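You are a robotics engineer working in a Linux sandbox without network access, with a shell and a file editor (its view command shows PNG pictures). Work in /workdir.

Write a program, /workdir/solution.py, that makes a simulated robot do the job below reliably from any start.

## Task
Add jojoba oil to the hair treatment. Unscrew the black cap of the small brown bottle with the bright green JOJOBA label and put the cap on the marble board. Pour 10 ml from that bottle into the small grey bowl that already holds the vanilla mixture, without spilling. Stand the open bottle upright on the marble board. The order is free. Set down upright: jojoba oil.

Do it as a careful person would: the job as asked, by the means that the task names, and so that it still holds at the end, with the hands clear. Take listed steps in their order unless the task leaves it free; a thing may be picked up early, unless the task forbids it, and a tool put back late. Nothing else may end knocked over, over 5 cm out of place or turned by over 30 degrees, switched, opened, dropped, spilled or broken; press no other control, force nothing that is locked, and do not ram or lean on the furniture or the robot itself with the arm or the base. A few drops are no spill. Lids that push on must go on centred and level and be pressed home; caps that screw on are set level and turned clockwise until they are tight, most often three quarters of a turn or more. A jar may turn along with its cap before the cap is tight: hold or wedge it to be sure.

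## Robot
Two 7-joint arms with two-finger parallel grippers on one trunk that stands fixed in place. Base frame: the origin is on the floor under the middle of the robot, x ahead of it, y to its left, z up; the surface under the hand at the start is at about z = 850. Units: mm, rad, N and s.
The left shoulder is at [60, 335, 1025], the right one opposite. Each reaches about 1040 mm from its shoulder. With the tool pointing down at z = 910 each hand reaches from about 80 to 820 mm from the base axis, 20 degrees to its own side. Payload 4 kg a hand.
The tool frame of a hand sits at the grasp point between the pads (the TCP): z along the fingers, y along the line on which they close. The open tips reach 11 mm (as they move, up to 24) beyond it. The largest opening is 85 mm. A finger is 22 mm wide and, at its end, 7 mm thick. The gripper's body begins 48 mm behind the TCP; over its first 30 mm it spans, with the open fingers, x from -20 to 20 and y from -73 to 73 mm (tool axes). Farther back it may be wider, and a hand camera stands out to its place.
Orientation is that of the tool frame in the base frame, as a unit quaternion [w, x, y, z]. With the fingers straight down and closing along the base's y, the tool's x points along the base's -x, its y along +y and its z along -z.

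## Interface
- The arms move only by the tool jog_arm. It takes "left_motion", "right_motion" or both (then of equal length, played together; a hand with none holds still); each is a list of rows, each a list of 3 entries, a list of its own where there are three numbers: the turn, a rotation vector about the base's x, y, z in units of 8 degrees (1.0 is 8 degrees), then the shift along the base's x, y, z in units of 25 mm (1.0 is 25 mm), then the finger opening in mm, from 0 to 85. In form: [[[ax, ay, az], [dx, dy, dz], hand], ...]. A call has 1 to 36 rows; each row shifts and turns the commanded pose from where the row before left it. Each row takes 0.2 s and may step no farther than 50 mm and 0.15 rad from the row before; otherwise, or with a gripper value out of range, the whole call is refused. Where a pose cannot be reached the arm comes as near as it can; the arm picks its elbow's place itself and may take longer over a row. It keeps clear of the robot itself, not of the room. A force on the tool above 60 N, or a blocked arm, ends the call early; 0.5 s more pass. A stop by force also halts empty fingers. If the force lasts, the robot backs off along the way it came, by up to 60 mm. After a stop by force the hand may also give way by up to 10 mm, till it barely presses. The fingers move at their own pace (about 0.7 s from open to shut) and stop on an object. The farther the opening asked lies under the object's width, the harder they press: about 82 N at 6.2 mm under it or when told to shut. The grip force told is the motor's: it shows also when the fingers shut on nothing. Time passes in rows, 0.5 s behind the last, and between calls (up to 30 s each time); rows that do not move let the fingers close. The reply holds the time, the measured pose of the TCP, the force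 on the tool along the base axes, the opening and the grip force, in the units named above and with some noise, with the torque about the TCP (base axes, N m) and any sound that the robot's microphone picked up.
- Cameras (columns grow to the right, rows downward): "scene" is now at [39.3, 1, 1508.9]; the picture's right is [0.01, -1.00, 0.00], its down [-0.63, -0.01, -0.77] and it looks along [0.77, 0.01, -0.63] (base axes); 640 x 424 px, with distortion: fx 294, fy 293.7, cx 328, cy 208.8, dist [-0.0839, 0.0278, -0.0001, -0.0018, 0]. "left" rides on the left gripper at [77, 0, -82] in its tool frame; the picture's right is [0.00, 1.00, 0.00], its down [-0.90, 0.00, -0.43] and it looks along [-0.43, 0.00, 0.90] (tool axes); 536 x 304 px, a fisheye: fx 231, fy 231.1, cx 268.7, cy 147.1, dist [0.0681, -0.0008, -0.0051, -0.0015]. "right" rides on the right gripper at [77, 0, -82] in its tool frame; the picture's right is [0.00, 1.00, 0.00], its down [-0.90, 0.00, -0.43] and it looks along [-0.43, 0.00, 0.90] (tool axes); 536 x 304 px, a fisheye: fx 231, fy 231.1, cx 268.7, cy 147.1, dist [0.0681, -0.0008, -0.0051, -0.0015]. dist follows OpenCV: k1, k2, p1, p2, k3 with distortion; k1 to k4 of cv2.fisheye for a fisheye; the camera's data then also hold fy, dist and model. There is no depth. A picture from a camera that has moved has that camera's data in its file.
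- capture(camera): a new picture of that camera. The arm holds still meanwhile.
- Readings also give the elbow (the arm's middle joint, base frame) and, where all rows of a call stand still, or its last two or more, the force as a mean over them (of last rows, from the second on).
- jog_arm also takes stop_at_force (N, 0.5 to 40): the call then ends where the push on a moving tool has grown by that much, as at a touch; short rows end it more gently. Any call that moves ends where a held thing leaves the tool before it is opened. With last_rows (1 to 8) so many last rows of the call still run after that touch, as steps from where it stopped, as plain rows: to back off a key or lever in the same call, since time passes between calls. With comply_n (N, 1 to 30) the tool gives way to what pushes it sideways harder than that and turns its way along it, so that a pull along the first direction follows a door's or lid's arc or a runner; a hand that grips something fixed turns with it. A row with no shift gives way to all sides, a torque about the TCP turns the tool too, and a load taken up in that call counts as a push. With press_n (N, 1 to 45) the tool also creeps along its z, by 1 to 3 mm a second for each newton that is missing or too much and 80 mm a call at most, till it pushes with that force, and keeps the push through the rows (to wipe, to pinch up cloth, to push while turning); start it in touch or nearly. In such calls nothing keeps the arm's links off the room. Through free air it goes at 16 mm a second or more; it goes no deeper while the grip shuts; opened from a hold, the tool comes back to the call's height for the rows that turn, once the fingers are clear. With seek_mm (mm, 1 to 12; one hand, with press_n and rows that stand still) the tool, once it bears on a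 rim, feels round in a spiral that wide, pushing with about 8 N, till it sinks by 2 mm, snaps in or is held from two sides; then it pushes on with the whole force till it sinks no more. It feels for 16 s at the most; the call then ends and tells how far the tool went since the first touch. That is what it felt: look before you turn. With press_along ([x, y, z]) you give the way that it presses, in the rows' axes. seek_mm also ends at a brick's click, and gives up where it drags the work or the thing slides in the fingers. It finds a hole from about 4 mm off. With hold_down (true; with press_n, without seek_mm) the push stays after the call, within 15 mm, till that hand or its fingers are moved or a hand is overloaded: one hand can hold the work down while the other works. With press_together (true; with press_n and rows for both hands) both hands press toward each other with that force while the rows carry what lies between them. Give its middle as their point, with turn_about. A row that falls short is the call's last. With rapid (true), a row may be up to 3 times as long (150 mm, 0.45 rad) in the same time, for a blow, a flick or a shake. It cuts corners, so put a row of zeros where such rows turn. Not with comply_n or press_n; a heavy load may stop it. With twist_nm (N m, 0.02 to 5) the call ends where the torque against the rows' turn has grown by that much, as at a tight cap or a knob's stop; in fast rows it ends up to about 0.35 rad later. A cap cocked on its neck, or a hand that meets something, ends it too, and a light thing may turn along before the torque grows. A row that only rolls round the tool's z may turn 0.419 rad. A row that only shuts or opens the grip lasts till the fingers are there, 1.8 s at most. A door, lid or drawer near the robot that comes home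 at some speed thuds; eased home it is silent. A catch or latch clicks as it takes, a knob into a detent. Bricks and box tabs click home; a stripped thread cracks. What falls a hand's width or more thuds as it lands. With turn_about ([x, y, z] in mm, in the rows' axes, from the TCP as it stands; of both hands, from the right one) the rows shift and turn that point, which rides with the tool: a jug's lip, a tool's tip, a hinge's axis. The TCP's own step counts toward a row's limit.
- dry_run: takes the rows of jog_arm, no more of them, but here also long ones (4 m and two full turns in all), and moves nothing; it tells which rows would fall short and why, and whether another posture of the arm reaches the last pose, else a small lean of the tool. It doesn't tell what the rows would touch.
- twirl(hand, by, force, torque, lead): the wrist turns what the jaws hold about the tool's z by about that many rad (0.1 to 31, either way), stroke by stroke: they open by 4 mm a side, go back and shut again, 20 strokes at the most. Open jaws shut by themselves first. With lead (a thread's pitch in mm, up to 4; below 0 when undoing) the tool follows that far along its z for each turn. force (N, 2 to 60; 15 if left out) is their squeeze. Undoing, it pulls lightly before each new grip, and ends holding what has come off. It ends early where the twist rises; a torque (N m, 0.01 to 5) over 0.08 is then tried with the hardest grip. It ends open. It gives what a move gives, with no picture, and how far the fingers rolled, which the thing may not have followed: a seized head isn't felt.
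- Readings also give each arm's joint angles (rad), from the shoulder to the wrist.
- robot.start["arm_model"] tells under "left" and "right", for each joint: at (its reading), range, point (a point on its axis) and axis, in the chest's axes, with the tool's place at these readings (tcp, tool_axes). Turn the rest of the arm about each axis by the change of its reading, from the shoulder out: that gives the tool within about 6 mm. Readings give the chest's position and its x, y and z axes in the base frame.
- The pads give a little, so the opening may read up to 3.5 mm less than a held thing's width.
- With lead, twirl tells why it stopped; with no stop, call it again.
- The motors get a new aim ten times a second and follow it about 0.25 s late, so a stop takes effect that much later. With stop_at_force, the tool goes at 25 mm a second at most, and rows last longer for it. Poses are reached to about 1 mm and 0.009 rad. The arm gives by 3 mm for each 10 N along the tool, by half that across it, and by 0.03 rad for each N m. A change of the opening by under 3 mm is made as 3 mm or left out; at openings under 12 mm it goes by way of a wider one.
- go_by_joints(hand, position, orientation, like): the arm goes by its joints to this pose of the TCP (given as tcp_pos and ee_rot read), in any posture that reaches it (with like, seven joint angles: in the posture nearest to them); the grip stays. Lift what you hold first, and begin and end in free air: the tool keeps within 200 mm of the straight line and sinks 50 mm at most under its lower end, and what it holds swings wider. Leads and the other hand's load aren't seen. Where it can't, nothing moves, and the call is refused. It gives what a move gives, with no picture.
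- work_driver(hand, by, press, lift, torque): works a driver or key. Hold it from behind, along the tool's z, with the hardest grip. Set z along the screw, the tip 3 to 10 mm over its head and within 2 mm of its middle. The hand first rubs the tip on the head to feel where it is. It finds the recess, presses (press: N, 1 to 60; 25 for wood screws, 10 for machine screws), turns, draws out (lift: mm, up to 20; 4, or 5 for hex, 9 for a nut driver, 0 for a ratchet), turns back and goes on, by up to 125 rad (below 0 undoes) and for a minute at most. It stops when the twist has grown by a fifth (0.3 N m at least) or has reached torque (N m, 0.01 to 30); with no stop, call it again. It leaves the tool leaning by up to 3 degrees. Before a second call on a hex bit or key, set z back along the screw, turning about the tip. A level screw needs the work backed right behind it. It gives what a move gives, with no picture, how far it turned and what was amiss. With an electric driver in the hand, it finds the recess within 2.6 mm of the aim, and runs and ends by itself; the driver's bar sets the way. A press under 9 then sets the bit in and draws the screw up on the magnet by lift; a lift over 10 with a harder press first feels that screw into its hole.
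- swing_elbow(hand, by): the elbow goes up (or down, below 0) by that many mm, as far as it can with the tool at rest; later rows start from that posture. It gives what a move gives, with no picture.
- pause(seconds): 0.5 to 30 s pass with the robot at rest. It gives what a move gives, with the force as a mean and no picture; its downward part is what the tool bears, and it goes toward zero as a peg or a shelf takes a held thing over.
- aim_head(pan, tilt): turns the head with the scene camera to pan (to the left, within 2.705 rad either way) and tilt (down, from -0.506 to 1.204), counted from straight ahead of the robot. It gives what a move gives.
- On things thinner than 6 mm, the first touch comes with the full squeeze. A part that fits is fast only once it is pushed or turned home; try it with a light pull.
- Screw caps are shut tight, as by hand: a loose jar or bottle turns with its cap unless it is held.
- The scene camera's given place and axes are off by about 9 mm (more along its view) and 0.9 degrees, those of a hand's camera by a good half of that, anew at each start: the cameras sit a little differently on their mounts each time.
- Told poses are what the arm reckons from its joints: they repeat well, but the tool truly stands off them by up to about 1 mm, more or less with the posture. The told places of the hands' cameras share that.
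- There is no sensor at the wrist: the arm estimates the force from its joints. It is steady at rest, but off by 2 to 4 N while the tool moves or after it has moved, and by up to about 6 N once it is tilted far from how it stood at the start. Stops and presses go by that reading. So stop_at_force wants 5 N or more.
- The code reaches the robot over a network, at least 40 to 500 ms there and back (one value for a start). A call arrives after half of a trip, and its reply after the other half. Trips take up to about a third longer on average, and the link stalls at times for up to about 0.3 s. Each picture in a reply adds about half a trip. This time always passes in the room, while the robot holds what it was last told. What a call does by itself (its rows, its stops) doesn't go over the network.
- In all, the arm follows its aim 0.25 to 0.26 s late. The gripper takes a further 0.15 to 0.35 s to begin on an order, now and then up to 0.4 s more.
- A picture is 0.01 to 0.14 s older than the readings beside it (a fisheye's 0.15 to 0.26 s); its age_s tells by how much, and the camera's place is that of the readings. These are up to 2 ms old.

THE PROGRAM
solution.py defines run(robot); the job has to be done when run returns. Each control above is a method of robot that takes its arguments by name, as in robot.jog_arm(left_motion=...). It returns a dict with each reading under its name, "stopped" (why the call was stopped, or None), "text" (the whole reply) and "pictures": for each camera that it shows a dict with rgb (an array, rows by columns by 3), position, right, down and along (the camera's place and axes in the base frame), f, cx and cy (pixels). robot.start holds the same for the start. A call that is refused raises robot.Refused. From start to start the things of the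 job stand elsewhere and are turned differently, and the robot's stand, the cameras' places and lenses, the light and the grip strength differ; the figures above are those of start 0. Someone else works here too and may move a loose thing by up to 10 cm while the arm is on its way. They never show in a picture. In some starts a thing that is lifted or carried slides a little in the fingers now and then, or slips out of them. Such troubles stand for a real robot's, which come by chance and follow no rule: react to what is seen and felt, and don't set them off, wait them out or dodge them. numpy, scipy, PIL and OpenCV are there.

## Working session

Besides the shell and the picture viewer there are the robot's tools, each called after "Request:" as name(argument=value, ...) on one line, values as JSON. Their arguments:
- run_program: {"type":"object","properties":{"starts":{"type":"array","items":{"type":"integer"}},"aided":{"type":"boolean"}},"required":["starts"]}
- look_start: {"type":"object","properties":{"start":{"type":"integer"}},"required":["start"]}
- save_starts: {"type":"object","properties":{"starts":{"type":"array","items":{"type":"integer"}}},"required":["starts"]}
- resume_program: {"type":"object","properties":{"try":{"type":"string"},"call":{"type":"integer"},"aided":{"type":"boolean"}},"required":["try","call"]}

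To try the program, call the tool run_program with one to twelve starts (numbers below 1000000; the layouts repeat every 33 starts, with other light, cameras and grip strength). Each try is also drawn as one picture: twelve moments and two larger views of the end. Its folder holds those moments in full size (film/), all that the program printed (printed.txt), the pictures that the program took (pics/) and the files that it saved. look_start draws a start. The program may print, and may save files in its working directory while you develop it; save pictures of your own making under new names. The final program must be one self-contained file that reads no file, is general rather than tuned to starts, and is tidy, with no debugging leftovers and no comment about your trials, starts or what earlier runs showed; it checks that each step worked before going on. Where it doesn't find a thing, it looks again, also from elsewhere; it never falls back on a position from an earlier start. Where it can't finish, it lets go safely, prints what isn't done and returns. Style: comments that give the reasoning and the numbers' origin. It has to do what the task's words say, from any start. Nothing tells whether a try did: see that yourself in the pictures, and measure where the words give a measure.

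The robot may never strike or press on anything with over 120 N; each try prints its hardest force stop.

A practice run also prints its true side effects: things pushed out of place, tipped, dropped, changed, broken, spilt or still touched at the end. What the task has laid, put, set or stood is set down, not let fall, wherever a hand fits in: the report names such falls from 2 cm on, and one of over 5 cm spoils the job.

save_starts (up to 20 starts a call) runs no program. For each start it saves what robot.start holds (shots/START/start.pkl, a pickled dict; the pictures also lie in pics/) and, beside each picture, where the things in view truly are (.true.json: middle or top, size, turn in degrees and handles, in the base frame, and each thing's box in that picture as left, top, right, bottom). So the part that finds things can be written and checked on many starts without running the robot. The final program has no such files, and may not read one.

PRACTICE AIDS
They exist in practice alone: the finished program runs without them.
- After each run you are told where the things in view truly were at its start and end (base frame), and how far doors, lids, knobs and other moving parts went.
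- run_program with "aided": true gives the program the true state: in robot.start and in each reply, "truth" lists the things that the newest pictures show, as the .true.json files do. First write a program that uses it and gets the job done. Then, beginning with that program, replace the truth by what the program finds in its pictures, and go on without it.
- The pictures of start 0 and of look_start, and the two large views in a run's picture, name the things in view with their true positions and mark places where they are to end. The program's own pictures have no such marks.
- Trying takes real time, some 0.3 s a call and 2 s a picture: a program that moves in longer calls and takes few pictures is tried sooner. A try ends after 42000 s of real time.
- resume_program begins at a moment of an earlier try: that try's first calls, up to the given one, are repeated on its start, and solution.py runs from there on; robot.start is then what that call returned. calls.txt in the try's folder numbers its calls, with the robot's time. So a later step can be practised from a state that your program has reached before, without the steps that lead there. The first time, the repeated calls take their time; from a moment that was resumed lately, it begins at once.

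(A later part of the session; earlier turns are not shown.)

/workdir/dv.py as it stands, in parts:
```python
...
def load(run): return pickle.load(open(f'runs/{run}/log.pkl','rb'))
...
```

```bash
cd /workdir; cat src/f_job.py; cat src/z_dev.py; cat dv.py
```

```text
PITCH = 20.0
SIDE_GRIP = 34 * UP - 8 * facing(0, PITCH)[:, 2], facing(0, PITCH)
LEFT_REST = np.array([430.0, 360, 1150]), facing(-50, 90)
RIGHT_REST = np.array([500.0, -170, 1200]), facing(0, 45)
RIGHT_POSTURE = [1.0, 0.3, -0.3, 1.6, -1.2, -1.0, 0.7]
TILTS = np.array([0, 15, 30, 45, 55, 65, 75, 85, 95, 105.0])


def looking_at(target, heading, pitch, distance):
    axes = facing(heading, pitch)
    return target - distance * axes @ CAMERA_AXES[:, 2] - axes @ CAMERA_AT, axes


class Pour:
    def __init__(self, job, heading, side, heights):
        self.job, self.heading, self.side, self.heights = job, heading, side, heights
        straight = bearing(job.bowl - SHOULDER["right"][:2])
        self.upright_heading = np.clip(heading, straight - 55, straight + 55)

    def pose(self, tilt, height=None):
        height = np.interp(tilt, TILTS, self.heights) if height is None else height
        heading = np.interp(tilt, (0, 55), (self.upright_heading, self.heading))
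        toward = level(heading + self.side)
        tilted = turned(np.cross(UP, toward), tilt)
        lip = np.r_[self.job.bowl, RIM + height] - 8 * toward
        return self.job.holding(lip - tilted @ (BOTTLE_TOP * UP + LIP_RADIUS * toward), heading, tilted)


class Job:
    def __init__(self, robot):
        self.robot = robot
        self.left, self.right = Arm(robot, "left"), Arm(robot, "right")
        self.grip = SIDE_GRIP
        self.board = self.bowl = self.funnel = self.bottle = self.cap = None
        self.opened = self.dosed = self.stood = False

    def holding(self, foot, heading, tilted=np.eye(3)):
        axes = tilted @ turned(UP, heading)
        return foot + axes @ self.grip[0], axes @ self.grip[1]

    def held_points(self):
        return np.vstack([hand_points(34), (BOTTLE_POINTS - self.grip[0]) @ self.grip[1]])

    def obstacles(self):
        things = [self.board, bowl_at(self.bowl), funnel_at(self.funnel)]
        return things + ([cap_at(self.cap)] if self.cap is not None else [])

    def route(self, arm, end, points, obstacles, lift):
        """Up, across and down to `end`: the lowest such way that keeps 15 mm from everything, or None."""
        rises = range(0, 201, 25)
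        for first, last in sorted(((a, b) for a in rises for b in rises), key=sum):
            way = [shifted(arm.aim, (lift + first) * UP), shifted(end, last * UP)]
            poses = [way[0], *between(*way, 15, 4)]
            if arm.reaches(poses) and clearance(poses, points, obstacles) >= 15:
                return [*way, end]
        return None

    def survey(self):
        self.left.go(LEFT_REST, step=40, turn=8)
        self.right.swing_to(RIGHT_REST, RIGHT_POSTURE)
        self.robot.capture(camera="scene")
        view = self.right.look()
        self.board = find_board(view)
        target = self.board.centre
        self.right.go(looking_at(target, bearing(target - SHOULDER["right"]) / 2, 50, 380), step=40)
        view = self.right.look()
        self.board, self.bowl, self.funnel = find_board(view), find_bowl(view), find_funnel(view)
        self.bottle = find_bottle(view)

    def take_bottle(self):
        right = self.right
        for heading in (10, 25, 0, 40, -15, 55):
            near = shifted(self.holding(self.bottle, heading), 20 * UP - 70 * level(heading))
            far = shifted(near, 170 * UP - 20 * level(heading))
            way = [far, near, self.holding(self.bottle, heading)]
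            if clearance(along(far, way, 20, 5), hand_points(85), self.obstacles()) >= 15 and right.can_follow(way):
                break
        right.go(far, step=40)
        self.bottle = find_bottle(right.look())
        for _ in range(4):
            right.go(shifted(self.holding(self.bottle, heading), 20 * UP - 70 * level(heading)))
            was, self.bottle = self.bottle, find_bottle(right.look())
            if np.linalg.norm(self.bottle - was) < 8:
                break
        right.go(self.holding(self.bottle, heading), step=12)
        right.look()
        width = right.grip(0)
        if not 29 < width < 37:
            raise Trouble("the bottle is not in the fingers")
        self.heading, right.holds = heading, True
        self.bottle = find_bottle(right.look())

    def unscrew(self):
        left, axes = self.left, facing(self.heading - 50, 90)
        left.opening = 40
        left.go((self.bottle + 200 * UP, axes), step=40)
        left.go((self.bottle + 95 * UP, axes), step=15)
        for _ in range(12):
            left.reply = self.robot.twirl(hand="left", by=-1.75, lead=-3, force=30, torque=1.5)
            left.aim = left.pose()
            if "come off" in (left.reply["stopped"] or ""):
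                break
            left.grip(34)
            left.go((left.aim[0], axes), turn=22)
        else:
            raise Trouble("the cap does not come off")
        left.opening, left.holds, self.opened = left.read("gripper_width") - 5, True, True
        left.go(shifted(left.aim, 35 * UP), step=8)
        left.go((left.aim[0], axes), turn=10)
        self.right.look()

    def cap_places(self):
        points, things = np.vstack([hand_points(50), CAP_POINTS]), self.obstacles() + [bottle_at(self.bottle)]
        plans = []
        for spot, free in zip(*self.board.spots()):
            for pitch in (90, 80, 70, 62, 56, 50, 46):
                for aside in (0, -30, 30):
                    axes = facing(bearing(spot - SHOULDER["left"]) + aside, pitch)
                    pose = spot - 25 * axes[:, 2] + 11.3 * np.cos(np.radians(pitch)) * UP, axes
                    if self.left.reaches([pose, shifted(pose, 30 * UP)]):
                        room = min(clearance([pose], points, things), 25)
                        plans.append((room + 0.3 * pitch + 0.3 * min(free, 40) - 0.05 * abs(aside) - 0.03 * np.linalg.norm(spot - self.bottle), spot, pose))
        return sorted(plans, key=lambda plan: -plan[0])

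    def put_cap(self):
        left = self.left
        points, things = np.vstack([hand_points(23), CAP_POINTS]), self.obstacles() + [bottle_at(self.bottle)]
        for _, spot, pose in self.cap_places()[:20]:
            way = self.route(left, shifted(pose, 30 * UP), points, things, 0)
            if way and left.can_follow([*way, pose]):
                break
        left.go(*way)
        left.look()
        left.go(shifted(pose, 8 * UP), step=10)
        left.go(shifted(pose, -6 * UP), step=1, stop_at_force=6)
        left.grip(50)
        self.cap, left.holds = spot, False
        left.go(shifted(pose, -60 * pose[1][:, 2]), step=15)
        left.opening = 85
        left.go(shifted(pose, -170 * pose[1][:, 2]))
        left.look()
        left.go(LEFT_REST, step=40)

    def pours(self):
        points, plans = self.held_points(), []
        for side in (65, -65):
            pour = Pour(self, 0, side, np.zeros(len(TILTS)))
            low = np.array([next(h for h in range(20, 200, 2) if clearance([pour.pose(tilt, h)], points, [bowl_at(self.bowl)]) >= 7
                                 and placed([pour.pose(tilt, h)], points)[:, 2].min() >= BOARD + 36) for tilt in TILTS], float)
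            swing = bearing(pour.pose(88)[1][:, 2])
            for aside in range(-80, 81, 5):
                pour = Pour(self, bearing(self.bowl - SHOULDER["right"][:2]) + aside - swing, side, low.copy())
                others = [funnel_at(self.funnel)]
                for i in np.flatnonzero(TILTS < 55):
                    pour.heights[i] = next((h for h in low[i] + np.arange(0, 150, 10)
                                            if clearance([pour.pose(TILTS[i], h)], points, others) >= 20), low[i] + 150)
                pour.heights = np.maximum.accumulate(pour.heights[::-1])[::-1]
                poses = [pour.pose(tilt) for tilt in np.arange(0, 106, 5)]
                room = clearance(poses, points, others)
                if self.right.reaches(poses) and room >= 8:
                    plans.append((min(room, 35) - 0.15 * abs(aside) - 0.05 * pour.heights[0], pour)); pour.room = room
        return [pour for _, pour in sorted(plans, key=lambda plan: -plan[0])]

    def pour(self):
        right = self.right
        for pour in self.pours():
            way = self.route(right, pour.pose(0), self.held_points(), self.obstacles(), 60)
            if way and right.can_follow(way + [pour.pose(tilt) for tilt in TILTS]):
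                break
        else:
            raise Trouble("no way to pour")
        print("pour", round(pour.heading), pour.side)
        right.go(way[0], step=10)
        right.look()
        right.go(*way[1:], step=20, turn=4)
        right.look()
        right.go(*[pour.pose(tilt) for tilt in (15, 30, 45)], step=15, turn=4)
        self.bowl = find_bowl(right.look())
        tilt, onset = 60, None
        while tilt < 105:
            right.go(pour.pose(tilt), step=10, turn=2)
            right.go(*[pour.pose(tilt)] * (2 if onset is None else 8))
            view = right.look()
            if onset is None and is_wet(view, self.bowl):
                onset = tilt
                print("onset", onset)
            if onset is not None and tilt >= onset + 9:
                break
            tilt += 5 if tilt < 70 and onset is None else 1.5
        right.go(*[pour.pose(t) for t in np.arange(tilt, 54, -5)], pour.pose(55), step=15, turn=3)
        right.look()
        right.go(*[pour.pose(t) for t in (45, 30, 15, 0)], step=15, turn=4)
        right.look()
        self.dosed = True

    def bottle_places(self):
        plans, things = [], self.obstacles()
        for spot, free in zip(*self.board.spots()):
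            for aside in range(-75, 76, 15):
                heading = bearing(spot - SHOULDER["right"]) + aside
                pose = self.holding(spot, heading)
                away = shifted(pose, 30 * UP - 50 * level(heading))
                if self.right.reaches([pose, away, shifted(pose, 100 * UP)]):
                    room = min(clearance([pose], self.held_points(), things), clearance([pose, away], hand_points(60), things))
                    plans.append((min(room, 22) + 0.1 * min(free, 50) - 0.05 * abs(aside), spot, heading, room))
        return sorted(plans, key=lambda plan: -plan[0])

    def put_bottle(self):
        right = self.right
        for _, spot, heading, room in self.bottle_places()[:20]:
            pose = self.holding(spot, heading)
            way = self.route(right, shifted(pose, 40 * UP), self.held_points(), self.obstacles(), 10)
            if way and right.can_follow([*way, pose]):
                break
        right.go(*way, step=20, turn=4)
        right.look()
        right.go(shifted(pose, 10 * UP), step=10)
        right.go(shifted(pose, -8 * UP), step=1, stop_at_force=6)
        self.let_go_of_bottle()
        right.look()
        self.stood = True

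    def let_go_of_bottle(self):
        right = self.right
        pose = right.aim
        right.grip(60)
        right.holds = False
        right.go(shifted(pose, 30 * UP - 50 * level(bearing(pose[1][:, 2]))), step=10)
        right.opening = 85
        right.go(shifted(right.aim, 130 * UP))

    def take_cap(self):
        left = self.left
        if self.right.holds:
            self.right.look()
            self.let_go_of_bottle()
            self.right.look()
        self.right.go(RIGHT_REST, step=40)
        self.right.look()
        self.robot.capture(camera="scene")
        left.go(looking_at(self.bottle, -40, 70, 300), step=40)
        view = left.look()
        cap, self.bottle = find_cap(view), find_bottle(view)
        print("cap at", cap, TRUTH["bottle cap"])
        if cap[2] > BOARD + 20:
            self.opened = False
            left.go(LEFT_REST, step=40)
            return
        things, plans = self.obstacles() + [bottle_at(self.bottle)], []
        for pitch in (90, 75, 60):
            for aside in range(-90, 91, 15):
                axes = facing(bearing(cap - SHOULDER["left"]) + aside, pitch)
                pose = cap - 26 * axes[:, 2] + 11.3 * np.cos(np.radians(pitch)) * UP, axes
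                if left.reaches([pose, shifted(pose, 30 * UP)]):
                    plans.append((min(clearance([pose], hand_points(45), things), 20) + 0.3 * pitch - 0.05 * abs(aside), pose))
        pose = max(plans, key=lambda plan: plan[0])[1]
        left.go(shifted(pose, -120 * pose[1][:, 2]))
        left.look()
        left.opening = 45
        left.go(shifted(pose, -40 * pose[1][:, 2]))
        left.go(pose, step=8)
        print("cap width", left.grip(0))
        left.holds = True
        left.go(shifted(pose, 40 * UP), step=8)

    def regroup(self):
        for arm, rest in ((self.left, LEFT_REST), (self.right, RIGHT_REST)):
            if arm.holds and arm.read("gripper_width") < 8:
                arm.holds = False
                arm.look()
                arm.grip(85)
                arm.look()
                arm.go(shifted(arm.aim, -50 * arm.aim[1][:, 2] + 100 * UP))
                view = arm.look()
                if arm is self.left:
                    arm.go(rest, step=40)
                else:
                    self.bottle = find_bottle(view)

    def next_step(self):
        if self.opened and self.cap is None:
            return self.put_cap if self.left.holds else self.take_cap
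        if self.stood:
            return None
        if not self.right.holds:
            return self.take_bottle
        return self.unscrew if not self.opened else self.pour if not self.dosed else self.put_bottle

    def work(self):
        self.survey()
        for _ in range(14):
            step = self.next_step()
            if step is None:
                break
            try:
                step()
            except Trouble as trouble:
                print(step.__name__, trouble)
                self.regroup()
        self.right.go(looking_at(self.board.centre, bearing(self.board.centre - SHOULDER["right"]) / 2, 50, 380), step=40)
        self.right.look()


def run(robot):
    Job(robot).work()


import pickle as _pickle, traceback as _tb, sys as _sys
class _Logged:
    def __init__(s, robot):
        s._r = robot; s.start = robot.start; s.Refused = robot.Refused; s.log = [("start", "", {}, robot.start)]; s.where = None
        if "_note" in globals(): _note(robot.start)
    def __getattr__(s, name):
        def call(**k):
            f = _sys._getframe(1); names = []
            while f:
                if f.f_code.co_name not in ("go", "grip", "look", "can_follow", "swing_to", "work", "run", "<module>", "<genexpr>", "<listcomp>", "<lambda>") and f.f_code.co_filename == _sys._getframe(0).f_code.co_filename: names.append(f"{f.f_code.co_name}:{f.f_lineno}")
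                f = f.f_back
            tag = "<".join(names)
            r = getattr(s._r, name)(**k); s.log.append((name, tag, k, r))
            if "_note" in globals(): _note(r)
            extra = [l for l in r["text"].split("\n") if ("short" in l or not l.startswith(("left", "right", "chest", "head", "clock"))) and name != "capture" and not l.startswith(("stopped: None", "fingers rolled", "strokes", "stopped: it has come off")) and "as much as was asked" not in l]
            h = "left" if "left_motion" in k or k.get("hand") == "left" else "right"
            if name in ("jog_arm", "twirl", "go_by_joints") and (extra or VERBOSE):
                print(len(s.log) - 1, name, tag, h, "t", r["clock"], r[h + "_tcp_pos"], "w", r[h + "_gripper_width"], "q", np.round(r[h + "_joint angles"], 1).tolist(), str(extra)[:150])
            elif name == "dry_run" and "short" in r["text"]: print(len(s.log) - 1, "dry", tag, r["text"][:300])
            return r
        return call
VERBOSE = False
_run = run
def run(robot):
    r = _Logged(robot)
    try: _run(r)
    except Exception: print(_tb.format_exc())
    finally: _pickle.dump(s_log(r), open("log.pkl", "wb"))
def s_log(r): return r.log
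import pickle,numpy as np,cv2,functools,glob,json
exec(open('src/a_head.py').read()); exec(open('src/b_view.py').read())
@functools.lru_cache(2)
def load(run): return pickle.load(open(f'runs/{run}/log.pkl','rb'))
@functools.lru_cache(None)
def mount(run,h): return fit_mount(View(load(run)[0][3]['pictures'][h]))[0] if h!='scene' else np.zeros(6)
def frames(run,cam='right',pref=''):
    out=[]; last=None; T={}
    for i,(name,tag,k,r) in enumerate(load(run)):
        if 'left_tcp_pos' in r: last=r
        for t in r.get('truth') or []:
            if t['name']=='bottle cap' and (t['size'][0]>24 or t['centre'][1]>250): continue
            T[t['name']]=t
        if name=='capture' and k['camera']==cam and tag.startswith(pref):
            v=View(r['pictures'][cam],mount(run,cam)); v.i,v.tag,v.last,v.T,v.run=i,tag,last,dict(T),run; v.fresh=[t['name'] for t in r.get('truth') or []]; out.append(v)
    return out
def bgr(v,g=1): return (255*(v.rgb.clip(0,255)/255)**g).astype(np.uint8)[:,:,::-1].copy()
def sheet(ims,cols,out='tmp/m.png'):
    h=max(i.shape[0] for i in ims);w=max(i.shape[1] for i in ims);rows=(len(ims)+cols-1)//cols
    M=np.zeros((rows*h,cols*w,3),np.uint8)
    for k,i in enumerate(ims): M[k//cols*h:k//cols*h+i.shape[0],k%cols*w:k%cols*w+i.shape[1]]=i
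    cv2.imwrite(out,M)
def label(im,t): cv2.putText(im,str(t),(4,14),0,.45,(0,0,255),1); return im
def dots(im,uv,c=(0,0,255),s=1,o=(0,0)):
    for u in np.reshape(uv,(-1,2)):
        if np.isfinite(u).all() and abs(u).max()<5000: cv2.circle(im,(int((u[0]-o[0]+.5)*s),int((u[1]-o[1]+.5)*s)),1,c,-1)
    return im
def inhand(v):
    t=v.T['jojoba oil bottle']; return ((np.array(t['centre'])-v.tool[0])@v.tool[1]).round(1),t['tilt']

import os
RUNS=[r for r in sorted(os.listdir('runs')) if r[:3] in('011','012')]
def truth0(run):
    T={}
    for n,tag,k,r in load(run):
        for t in r.get('truth') or []: T.setdefault(t['name'],t)
    return T
```

```bash
cd /workdir; ls runs; cat t10.py; cat exp5.py | head -60; python -c "
import pickle
L=pickle.load(open('runs/'+sorted(__import__('os').listdir('runs'))[-1]+'/log.pkl','rb'))
for i,(n,t,k,r) in enumerate(L):
    if n in('twirl','go_by_joints'): print(i,n,t,r['stopped'], r['text'][-300:].replace('\n',' | '))
print(len(L))
"
```

```text
003_start13
004_start0
005_start0
006_start0
007_start0
008_start17
009_start11
010_start11
011_start1
011_start12
011_start14
012_start0
012_start10
012_start12
012_start13
012_start2
012_start3
012_start4
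012_start5
012_start6
012_start7
012_start8
012_start9
import pickle,json,time,sys
exec(open('solution.py').read())
class Fake:
    def __init__(s,n): s.start=pickle.load(open(f'shots/{n}/start.pkl','rb'))
for n in (0,6,8,12,13,14,16,17,23,27,29,31,32):
    for c in ['scene','left','right']: _note({'truth':json.load(open(f'shots/{n}/pics/000_{c}.true.json'))['things']})
    j=Job(Fake(n)); j.board=find_board(0); yaw=TRUTH['marble board']['yaw']; j.bowl=(j.board.centre+j.board.axes@[4.2,-53.4,0])[:2]; j.funnel=(j.board.centre+j.board.axes@[101.1,-91.4,0])[:2]; j.bottle=find_bottle(0)
    t=time.time(); c=j.cap_places(); t1=time.time()-t
    j.cap=c[0][1]; t=time.time(); p=j.pours(); t2=time.time()-t; t=time.time(); b=j.bottle_places(); t3=time.time()-t
    j.left.aim=(j.bottle+130*UP,facing(-40,90)); r1=j.route(j.left,shifted(c[0][2],30*UP),np.vstack([hand_points(23), CAP_POINTS]),j.obstacles()[:3]+[bottle_at(j.bottle)],0)
    j.right.aim=j.holding(j.bottle,10); r2=j.route(j.right,p[0].pose(0),j.held_points(),j.obstacles(),60)
    j.right.aim=p[0].pose(0); r3=j.route(j.right,shifted(j.holding(*b[0][1:3]),40*UP),j.held_points(),j.obstacles(),10)
    print([r and (round(r[0][0][2]),round(r[1][0][2])) for r in (r1,r2,r3)],end=' ')
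    loc=lambda q:((q-j.board.centre)@j.board.axes)[:2].round()
    print(n,'yaw',yaw,'cap',len(c),loc(c[0][1]),round(np.degrees(np.arcsin(-c[0][2][1][2,2]))),'| pour',len(p),p and (round(p[0].heading),p[0].side,int(p[0].heights[0]),round(p[0].room)),'| put',len(b),loc(b[0][1]),round(b[0][2]),round(b[0][3]),np.round([t1,t2,t3],1))
print(p[0].heights)
def jq(b,h): return np.array(b.last[h+'_joint angles'])
def open_bottle(b,J,az=0):
    p,R=side_grip(J,az)
    b.gj('right',p+[-100,0,220],R,like=[1.3,0.6,-0.3,1.77,-1.6,-1.5,0.74])
    b.move('right',p-70*hd(az)+20*UP,grip=85)
    b.cap('right','pre')
    b.move('right',p,step=12)
    b.move('right',grip=0)
    b.cap('right','held')
    b.move('left',J+[0,0,230],toolR(az+100,90,False))
    b.move('left',J+[0,0,200],toolR(az+130,90,False),grip=40)
    b.move('left',J+[0,0,95],step=15)
    for k in range(10):
        r=b.call('twirl',hand='left',by=-1.75,lead=-3,force=30,torque=1.5); b.cmd['left']=b.pose('left'); p,R=b.cmd['left']
        print('   ',p,np.degrees(np.arctan2(-R[1,0],-R[0,0])).round(),jq(b,'left'),r['left_gripper_width'],r['text'].split('\n')[-3:],b.pose('right')[0])
        if r['stopped'] and 'come off' in r['stopped']: break
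        b.move('left',grip=34,quiet=True)
        b.move('left',R=toolR(az+130,90,False),turn=0.4,quiet=True)
    b.grip['left']=0
    b.cap('right','off')
    b.move('left',b.cmd['left'][0]+70*UP,step=10)
    b.cap('right','open')
def run(robot):
    b=B(robot)
    try:
        J=np.array(thing(robot.start,'jojoba oil bottle')[0]['centre'][:2]+[850.])
        W=np.array(thing(robot.start,'small mixing bowl')[0]['centre'][:2]+[868.])
        S=J+[225,-830,18]
        b.move('left',[450,300,1150],toolR(30,90,False))
        R=toolR(-5,90,False)
        b.move('right',W+200*UP,R); b.cap('right','bowl')
        W=np.array(thing(b.log[-1][3],'small mixing bowl')[0]['centre'][:2]+[868.])
        b.move('right',W+200*UP,R)
        b.move('right',W+36*UP,step=15); b.move('right',grip=70)
        b.move('right',W+210*UP,step=8)
        S=np.array([J[0]+190,J[1]-825,868]); 
        b.move('right',S+210*UP,toolR(-25,90,False),step=12)
        b.move('right',S+45*UP,step=10); b.move('right',S+36*UP,step=2); b.move('right',grip=85)
        b.move('right',S+150*UP); b.cap('right','scale')
        b.move('right',[400,-200,1150],toolR(0,90,False))
        b.cap('scene')
        J=np.array(thing(b.log[-1][3],'jojoba oil bottle')[0]['centre'][:2]+[850.])
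        open_bottle(b,J)
        b.move('left',J+[100,100,150],toolR(180,90,False)); b.move('left',J+[100,100,26],step=15); b.move('left',grip=50); b.move('left',J+[100,100,300])
    finally: b.save()
2 go_by_joints survey:379 None 16, -0.43] | right_gripper_width: 85.2 | right_grasp_force: 0.0 | right_joint angles: [0.709, -0.096, 0.073, 1.747, -2.566, -0.899, 2.278] | right_elbow: [32.9, -360.0, 1444.0] | chest position: [-0.2, 0.1, 1024.9] | chest axes: [[1.0, 0.0, 0.0], [0.0, 1.0, 0.0], [0.0, 0.0, 1.0]] | head pan, tilt: [-0.438, 0.895]
18 twirl unscrew:418 None  | right_grasp_force: 77.5 | right_joint angles: [0.792, 0.873, -0.141, 2.042, -0.796, -1.126, 0.264] | right_elbow: [289.9, -104.9, 1295.9] | chest position: [-0.2, 0.1, 1024.9] | chest axes: [[1.0, 0.0, 0.0], [0.0, 1.0, 0.0], [0.0, 0.0, 1.0]] | head pan, tilt: [-0.438, 0.895] | fingers rolled: -1.745 | strokes: 2
21 twirl unscrew:418 None  | right_grasp_force: 78.2 | right_joint angles: [0.794, 0.869, -0.141, 2.042, -0.798, -1.124, 0.265] | right_elbow: [288.9, -104.9, 1297.1] | chest position: [-0.2, 0.1, 1024.9] | chest axes: [[1.0, 0.0, 0.0], [0.0, 1.0, 0.0], [0.0, 0.0, 1.0]] | head pan, tilt: [-0.438, 0.895] | fingers rolled: -1.745 | strokes: 2
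24 twirl unscrew:418 None  | right_grasp_force: 77.8 | right_joint angles: [0.794, 0.869, -0.141, 2.042, -0.798, -1.127, 0.264] | right_elbow: [288.9, -104.9, 1297.1] | chest position: [-0.2, 0.1, 1024.9] | chest axes: [[1.0, 0.0, 0.0], [0.0, 1.0, 0.0], [0.0, 0.0, 1.0]] | head pan, tilt: [-0.438, 0.895] | fingers rolled: -1.745 | strokes: 2
27 twirl unscrew:418 None  | right_grasp_force: 77.6 | right_joint angles: [0.796, 0.866, -0.141, 2.042, -0.799, -1.126, 0.265] | right_elbow: [287.9, -105.0, 1298.0] | chest position: [-0.2, 0.1, 1024.9] | chest axes: [[1.0, 0.0, 0.0], [0.0, 1.0, 0.0], [0.0, 0.0, 1.0]] | head pan, tilt: [-0.438, 0.895] | fingers rolled: -1.745 | strokes: 2
30 twirl unscrew:418 it has come off its thread and is still held .866, -0.141, 2.042, -0.799, -1.126, 0.265] | right_elbow: [287.9, -105.0, 1298.0] | chest position: [-0.2, 0.1, 1024.9] | chest axes: [[1.0, 0.0, 0.0], [0.0, 1.0, 0.0], [0.0, 0.0, 1.0]] | head pan, tilt: [-0.438, 0.895] | fingers rolled: -1.745 | strokes: 2 | stopped: it has come off its thread and is still held
463
```

```bash
cd /workdir; ls runs/012_start0; grep -l "left the tool" runs/01[12]*/printed.txt; grep -h -A3 "left the tool" runs/01[12]*/printed.txt | cut -c1-260; cat runs/012_start0/calls.txt | tail -5
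```

```text
calls.txt
film
film.png
log.pkl
pics
printed.txt
solution.py
runs/011_start12/printed.txt
runs/012_start12/printed.txt
45 jog_arm pour:490 right t 125.3 [541.1, 128.6, 966.5] w 0.0 F [-0.1, 3.4, 1.0] q [1.4, 0.8, 0.4, 1.8, -1.3, -0.7, 0.5] ['stopped in row 9 (right hand): the held thing left the tool; the commanded pose is now the measured one']
Traceback (most recent call last):
  File "solution.py", line 581, in run
    try: _run(r)
--
<run_path>.Trouble: the right arm stopped: stopped in row 9 (right hand): the held thing left the tool; the commanded pose is now the measured one

--
37 jog_arm put_cap:453 left t 114.1 [623.7, -204.1, 903.6] w 18.0 q [0.5, 1.2, -1.1, 0.7, 1.1, 1.3, -0.3] ['stopped in row 3 (left hand): the held thing left the tool; the commanded pose is now the measured one']
put_cap the left arm stopped: stopped in row 3 (left hand): the held thing left the tool; the commanded pose is now the measured one
pour 99 65
onset 80.5
112 205.8 s jog_arm
113 207.8 s jog_arm
114 208.0 s capture
115 210.0 s jog_arm
116 210.2 s capture
```

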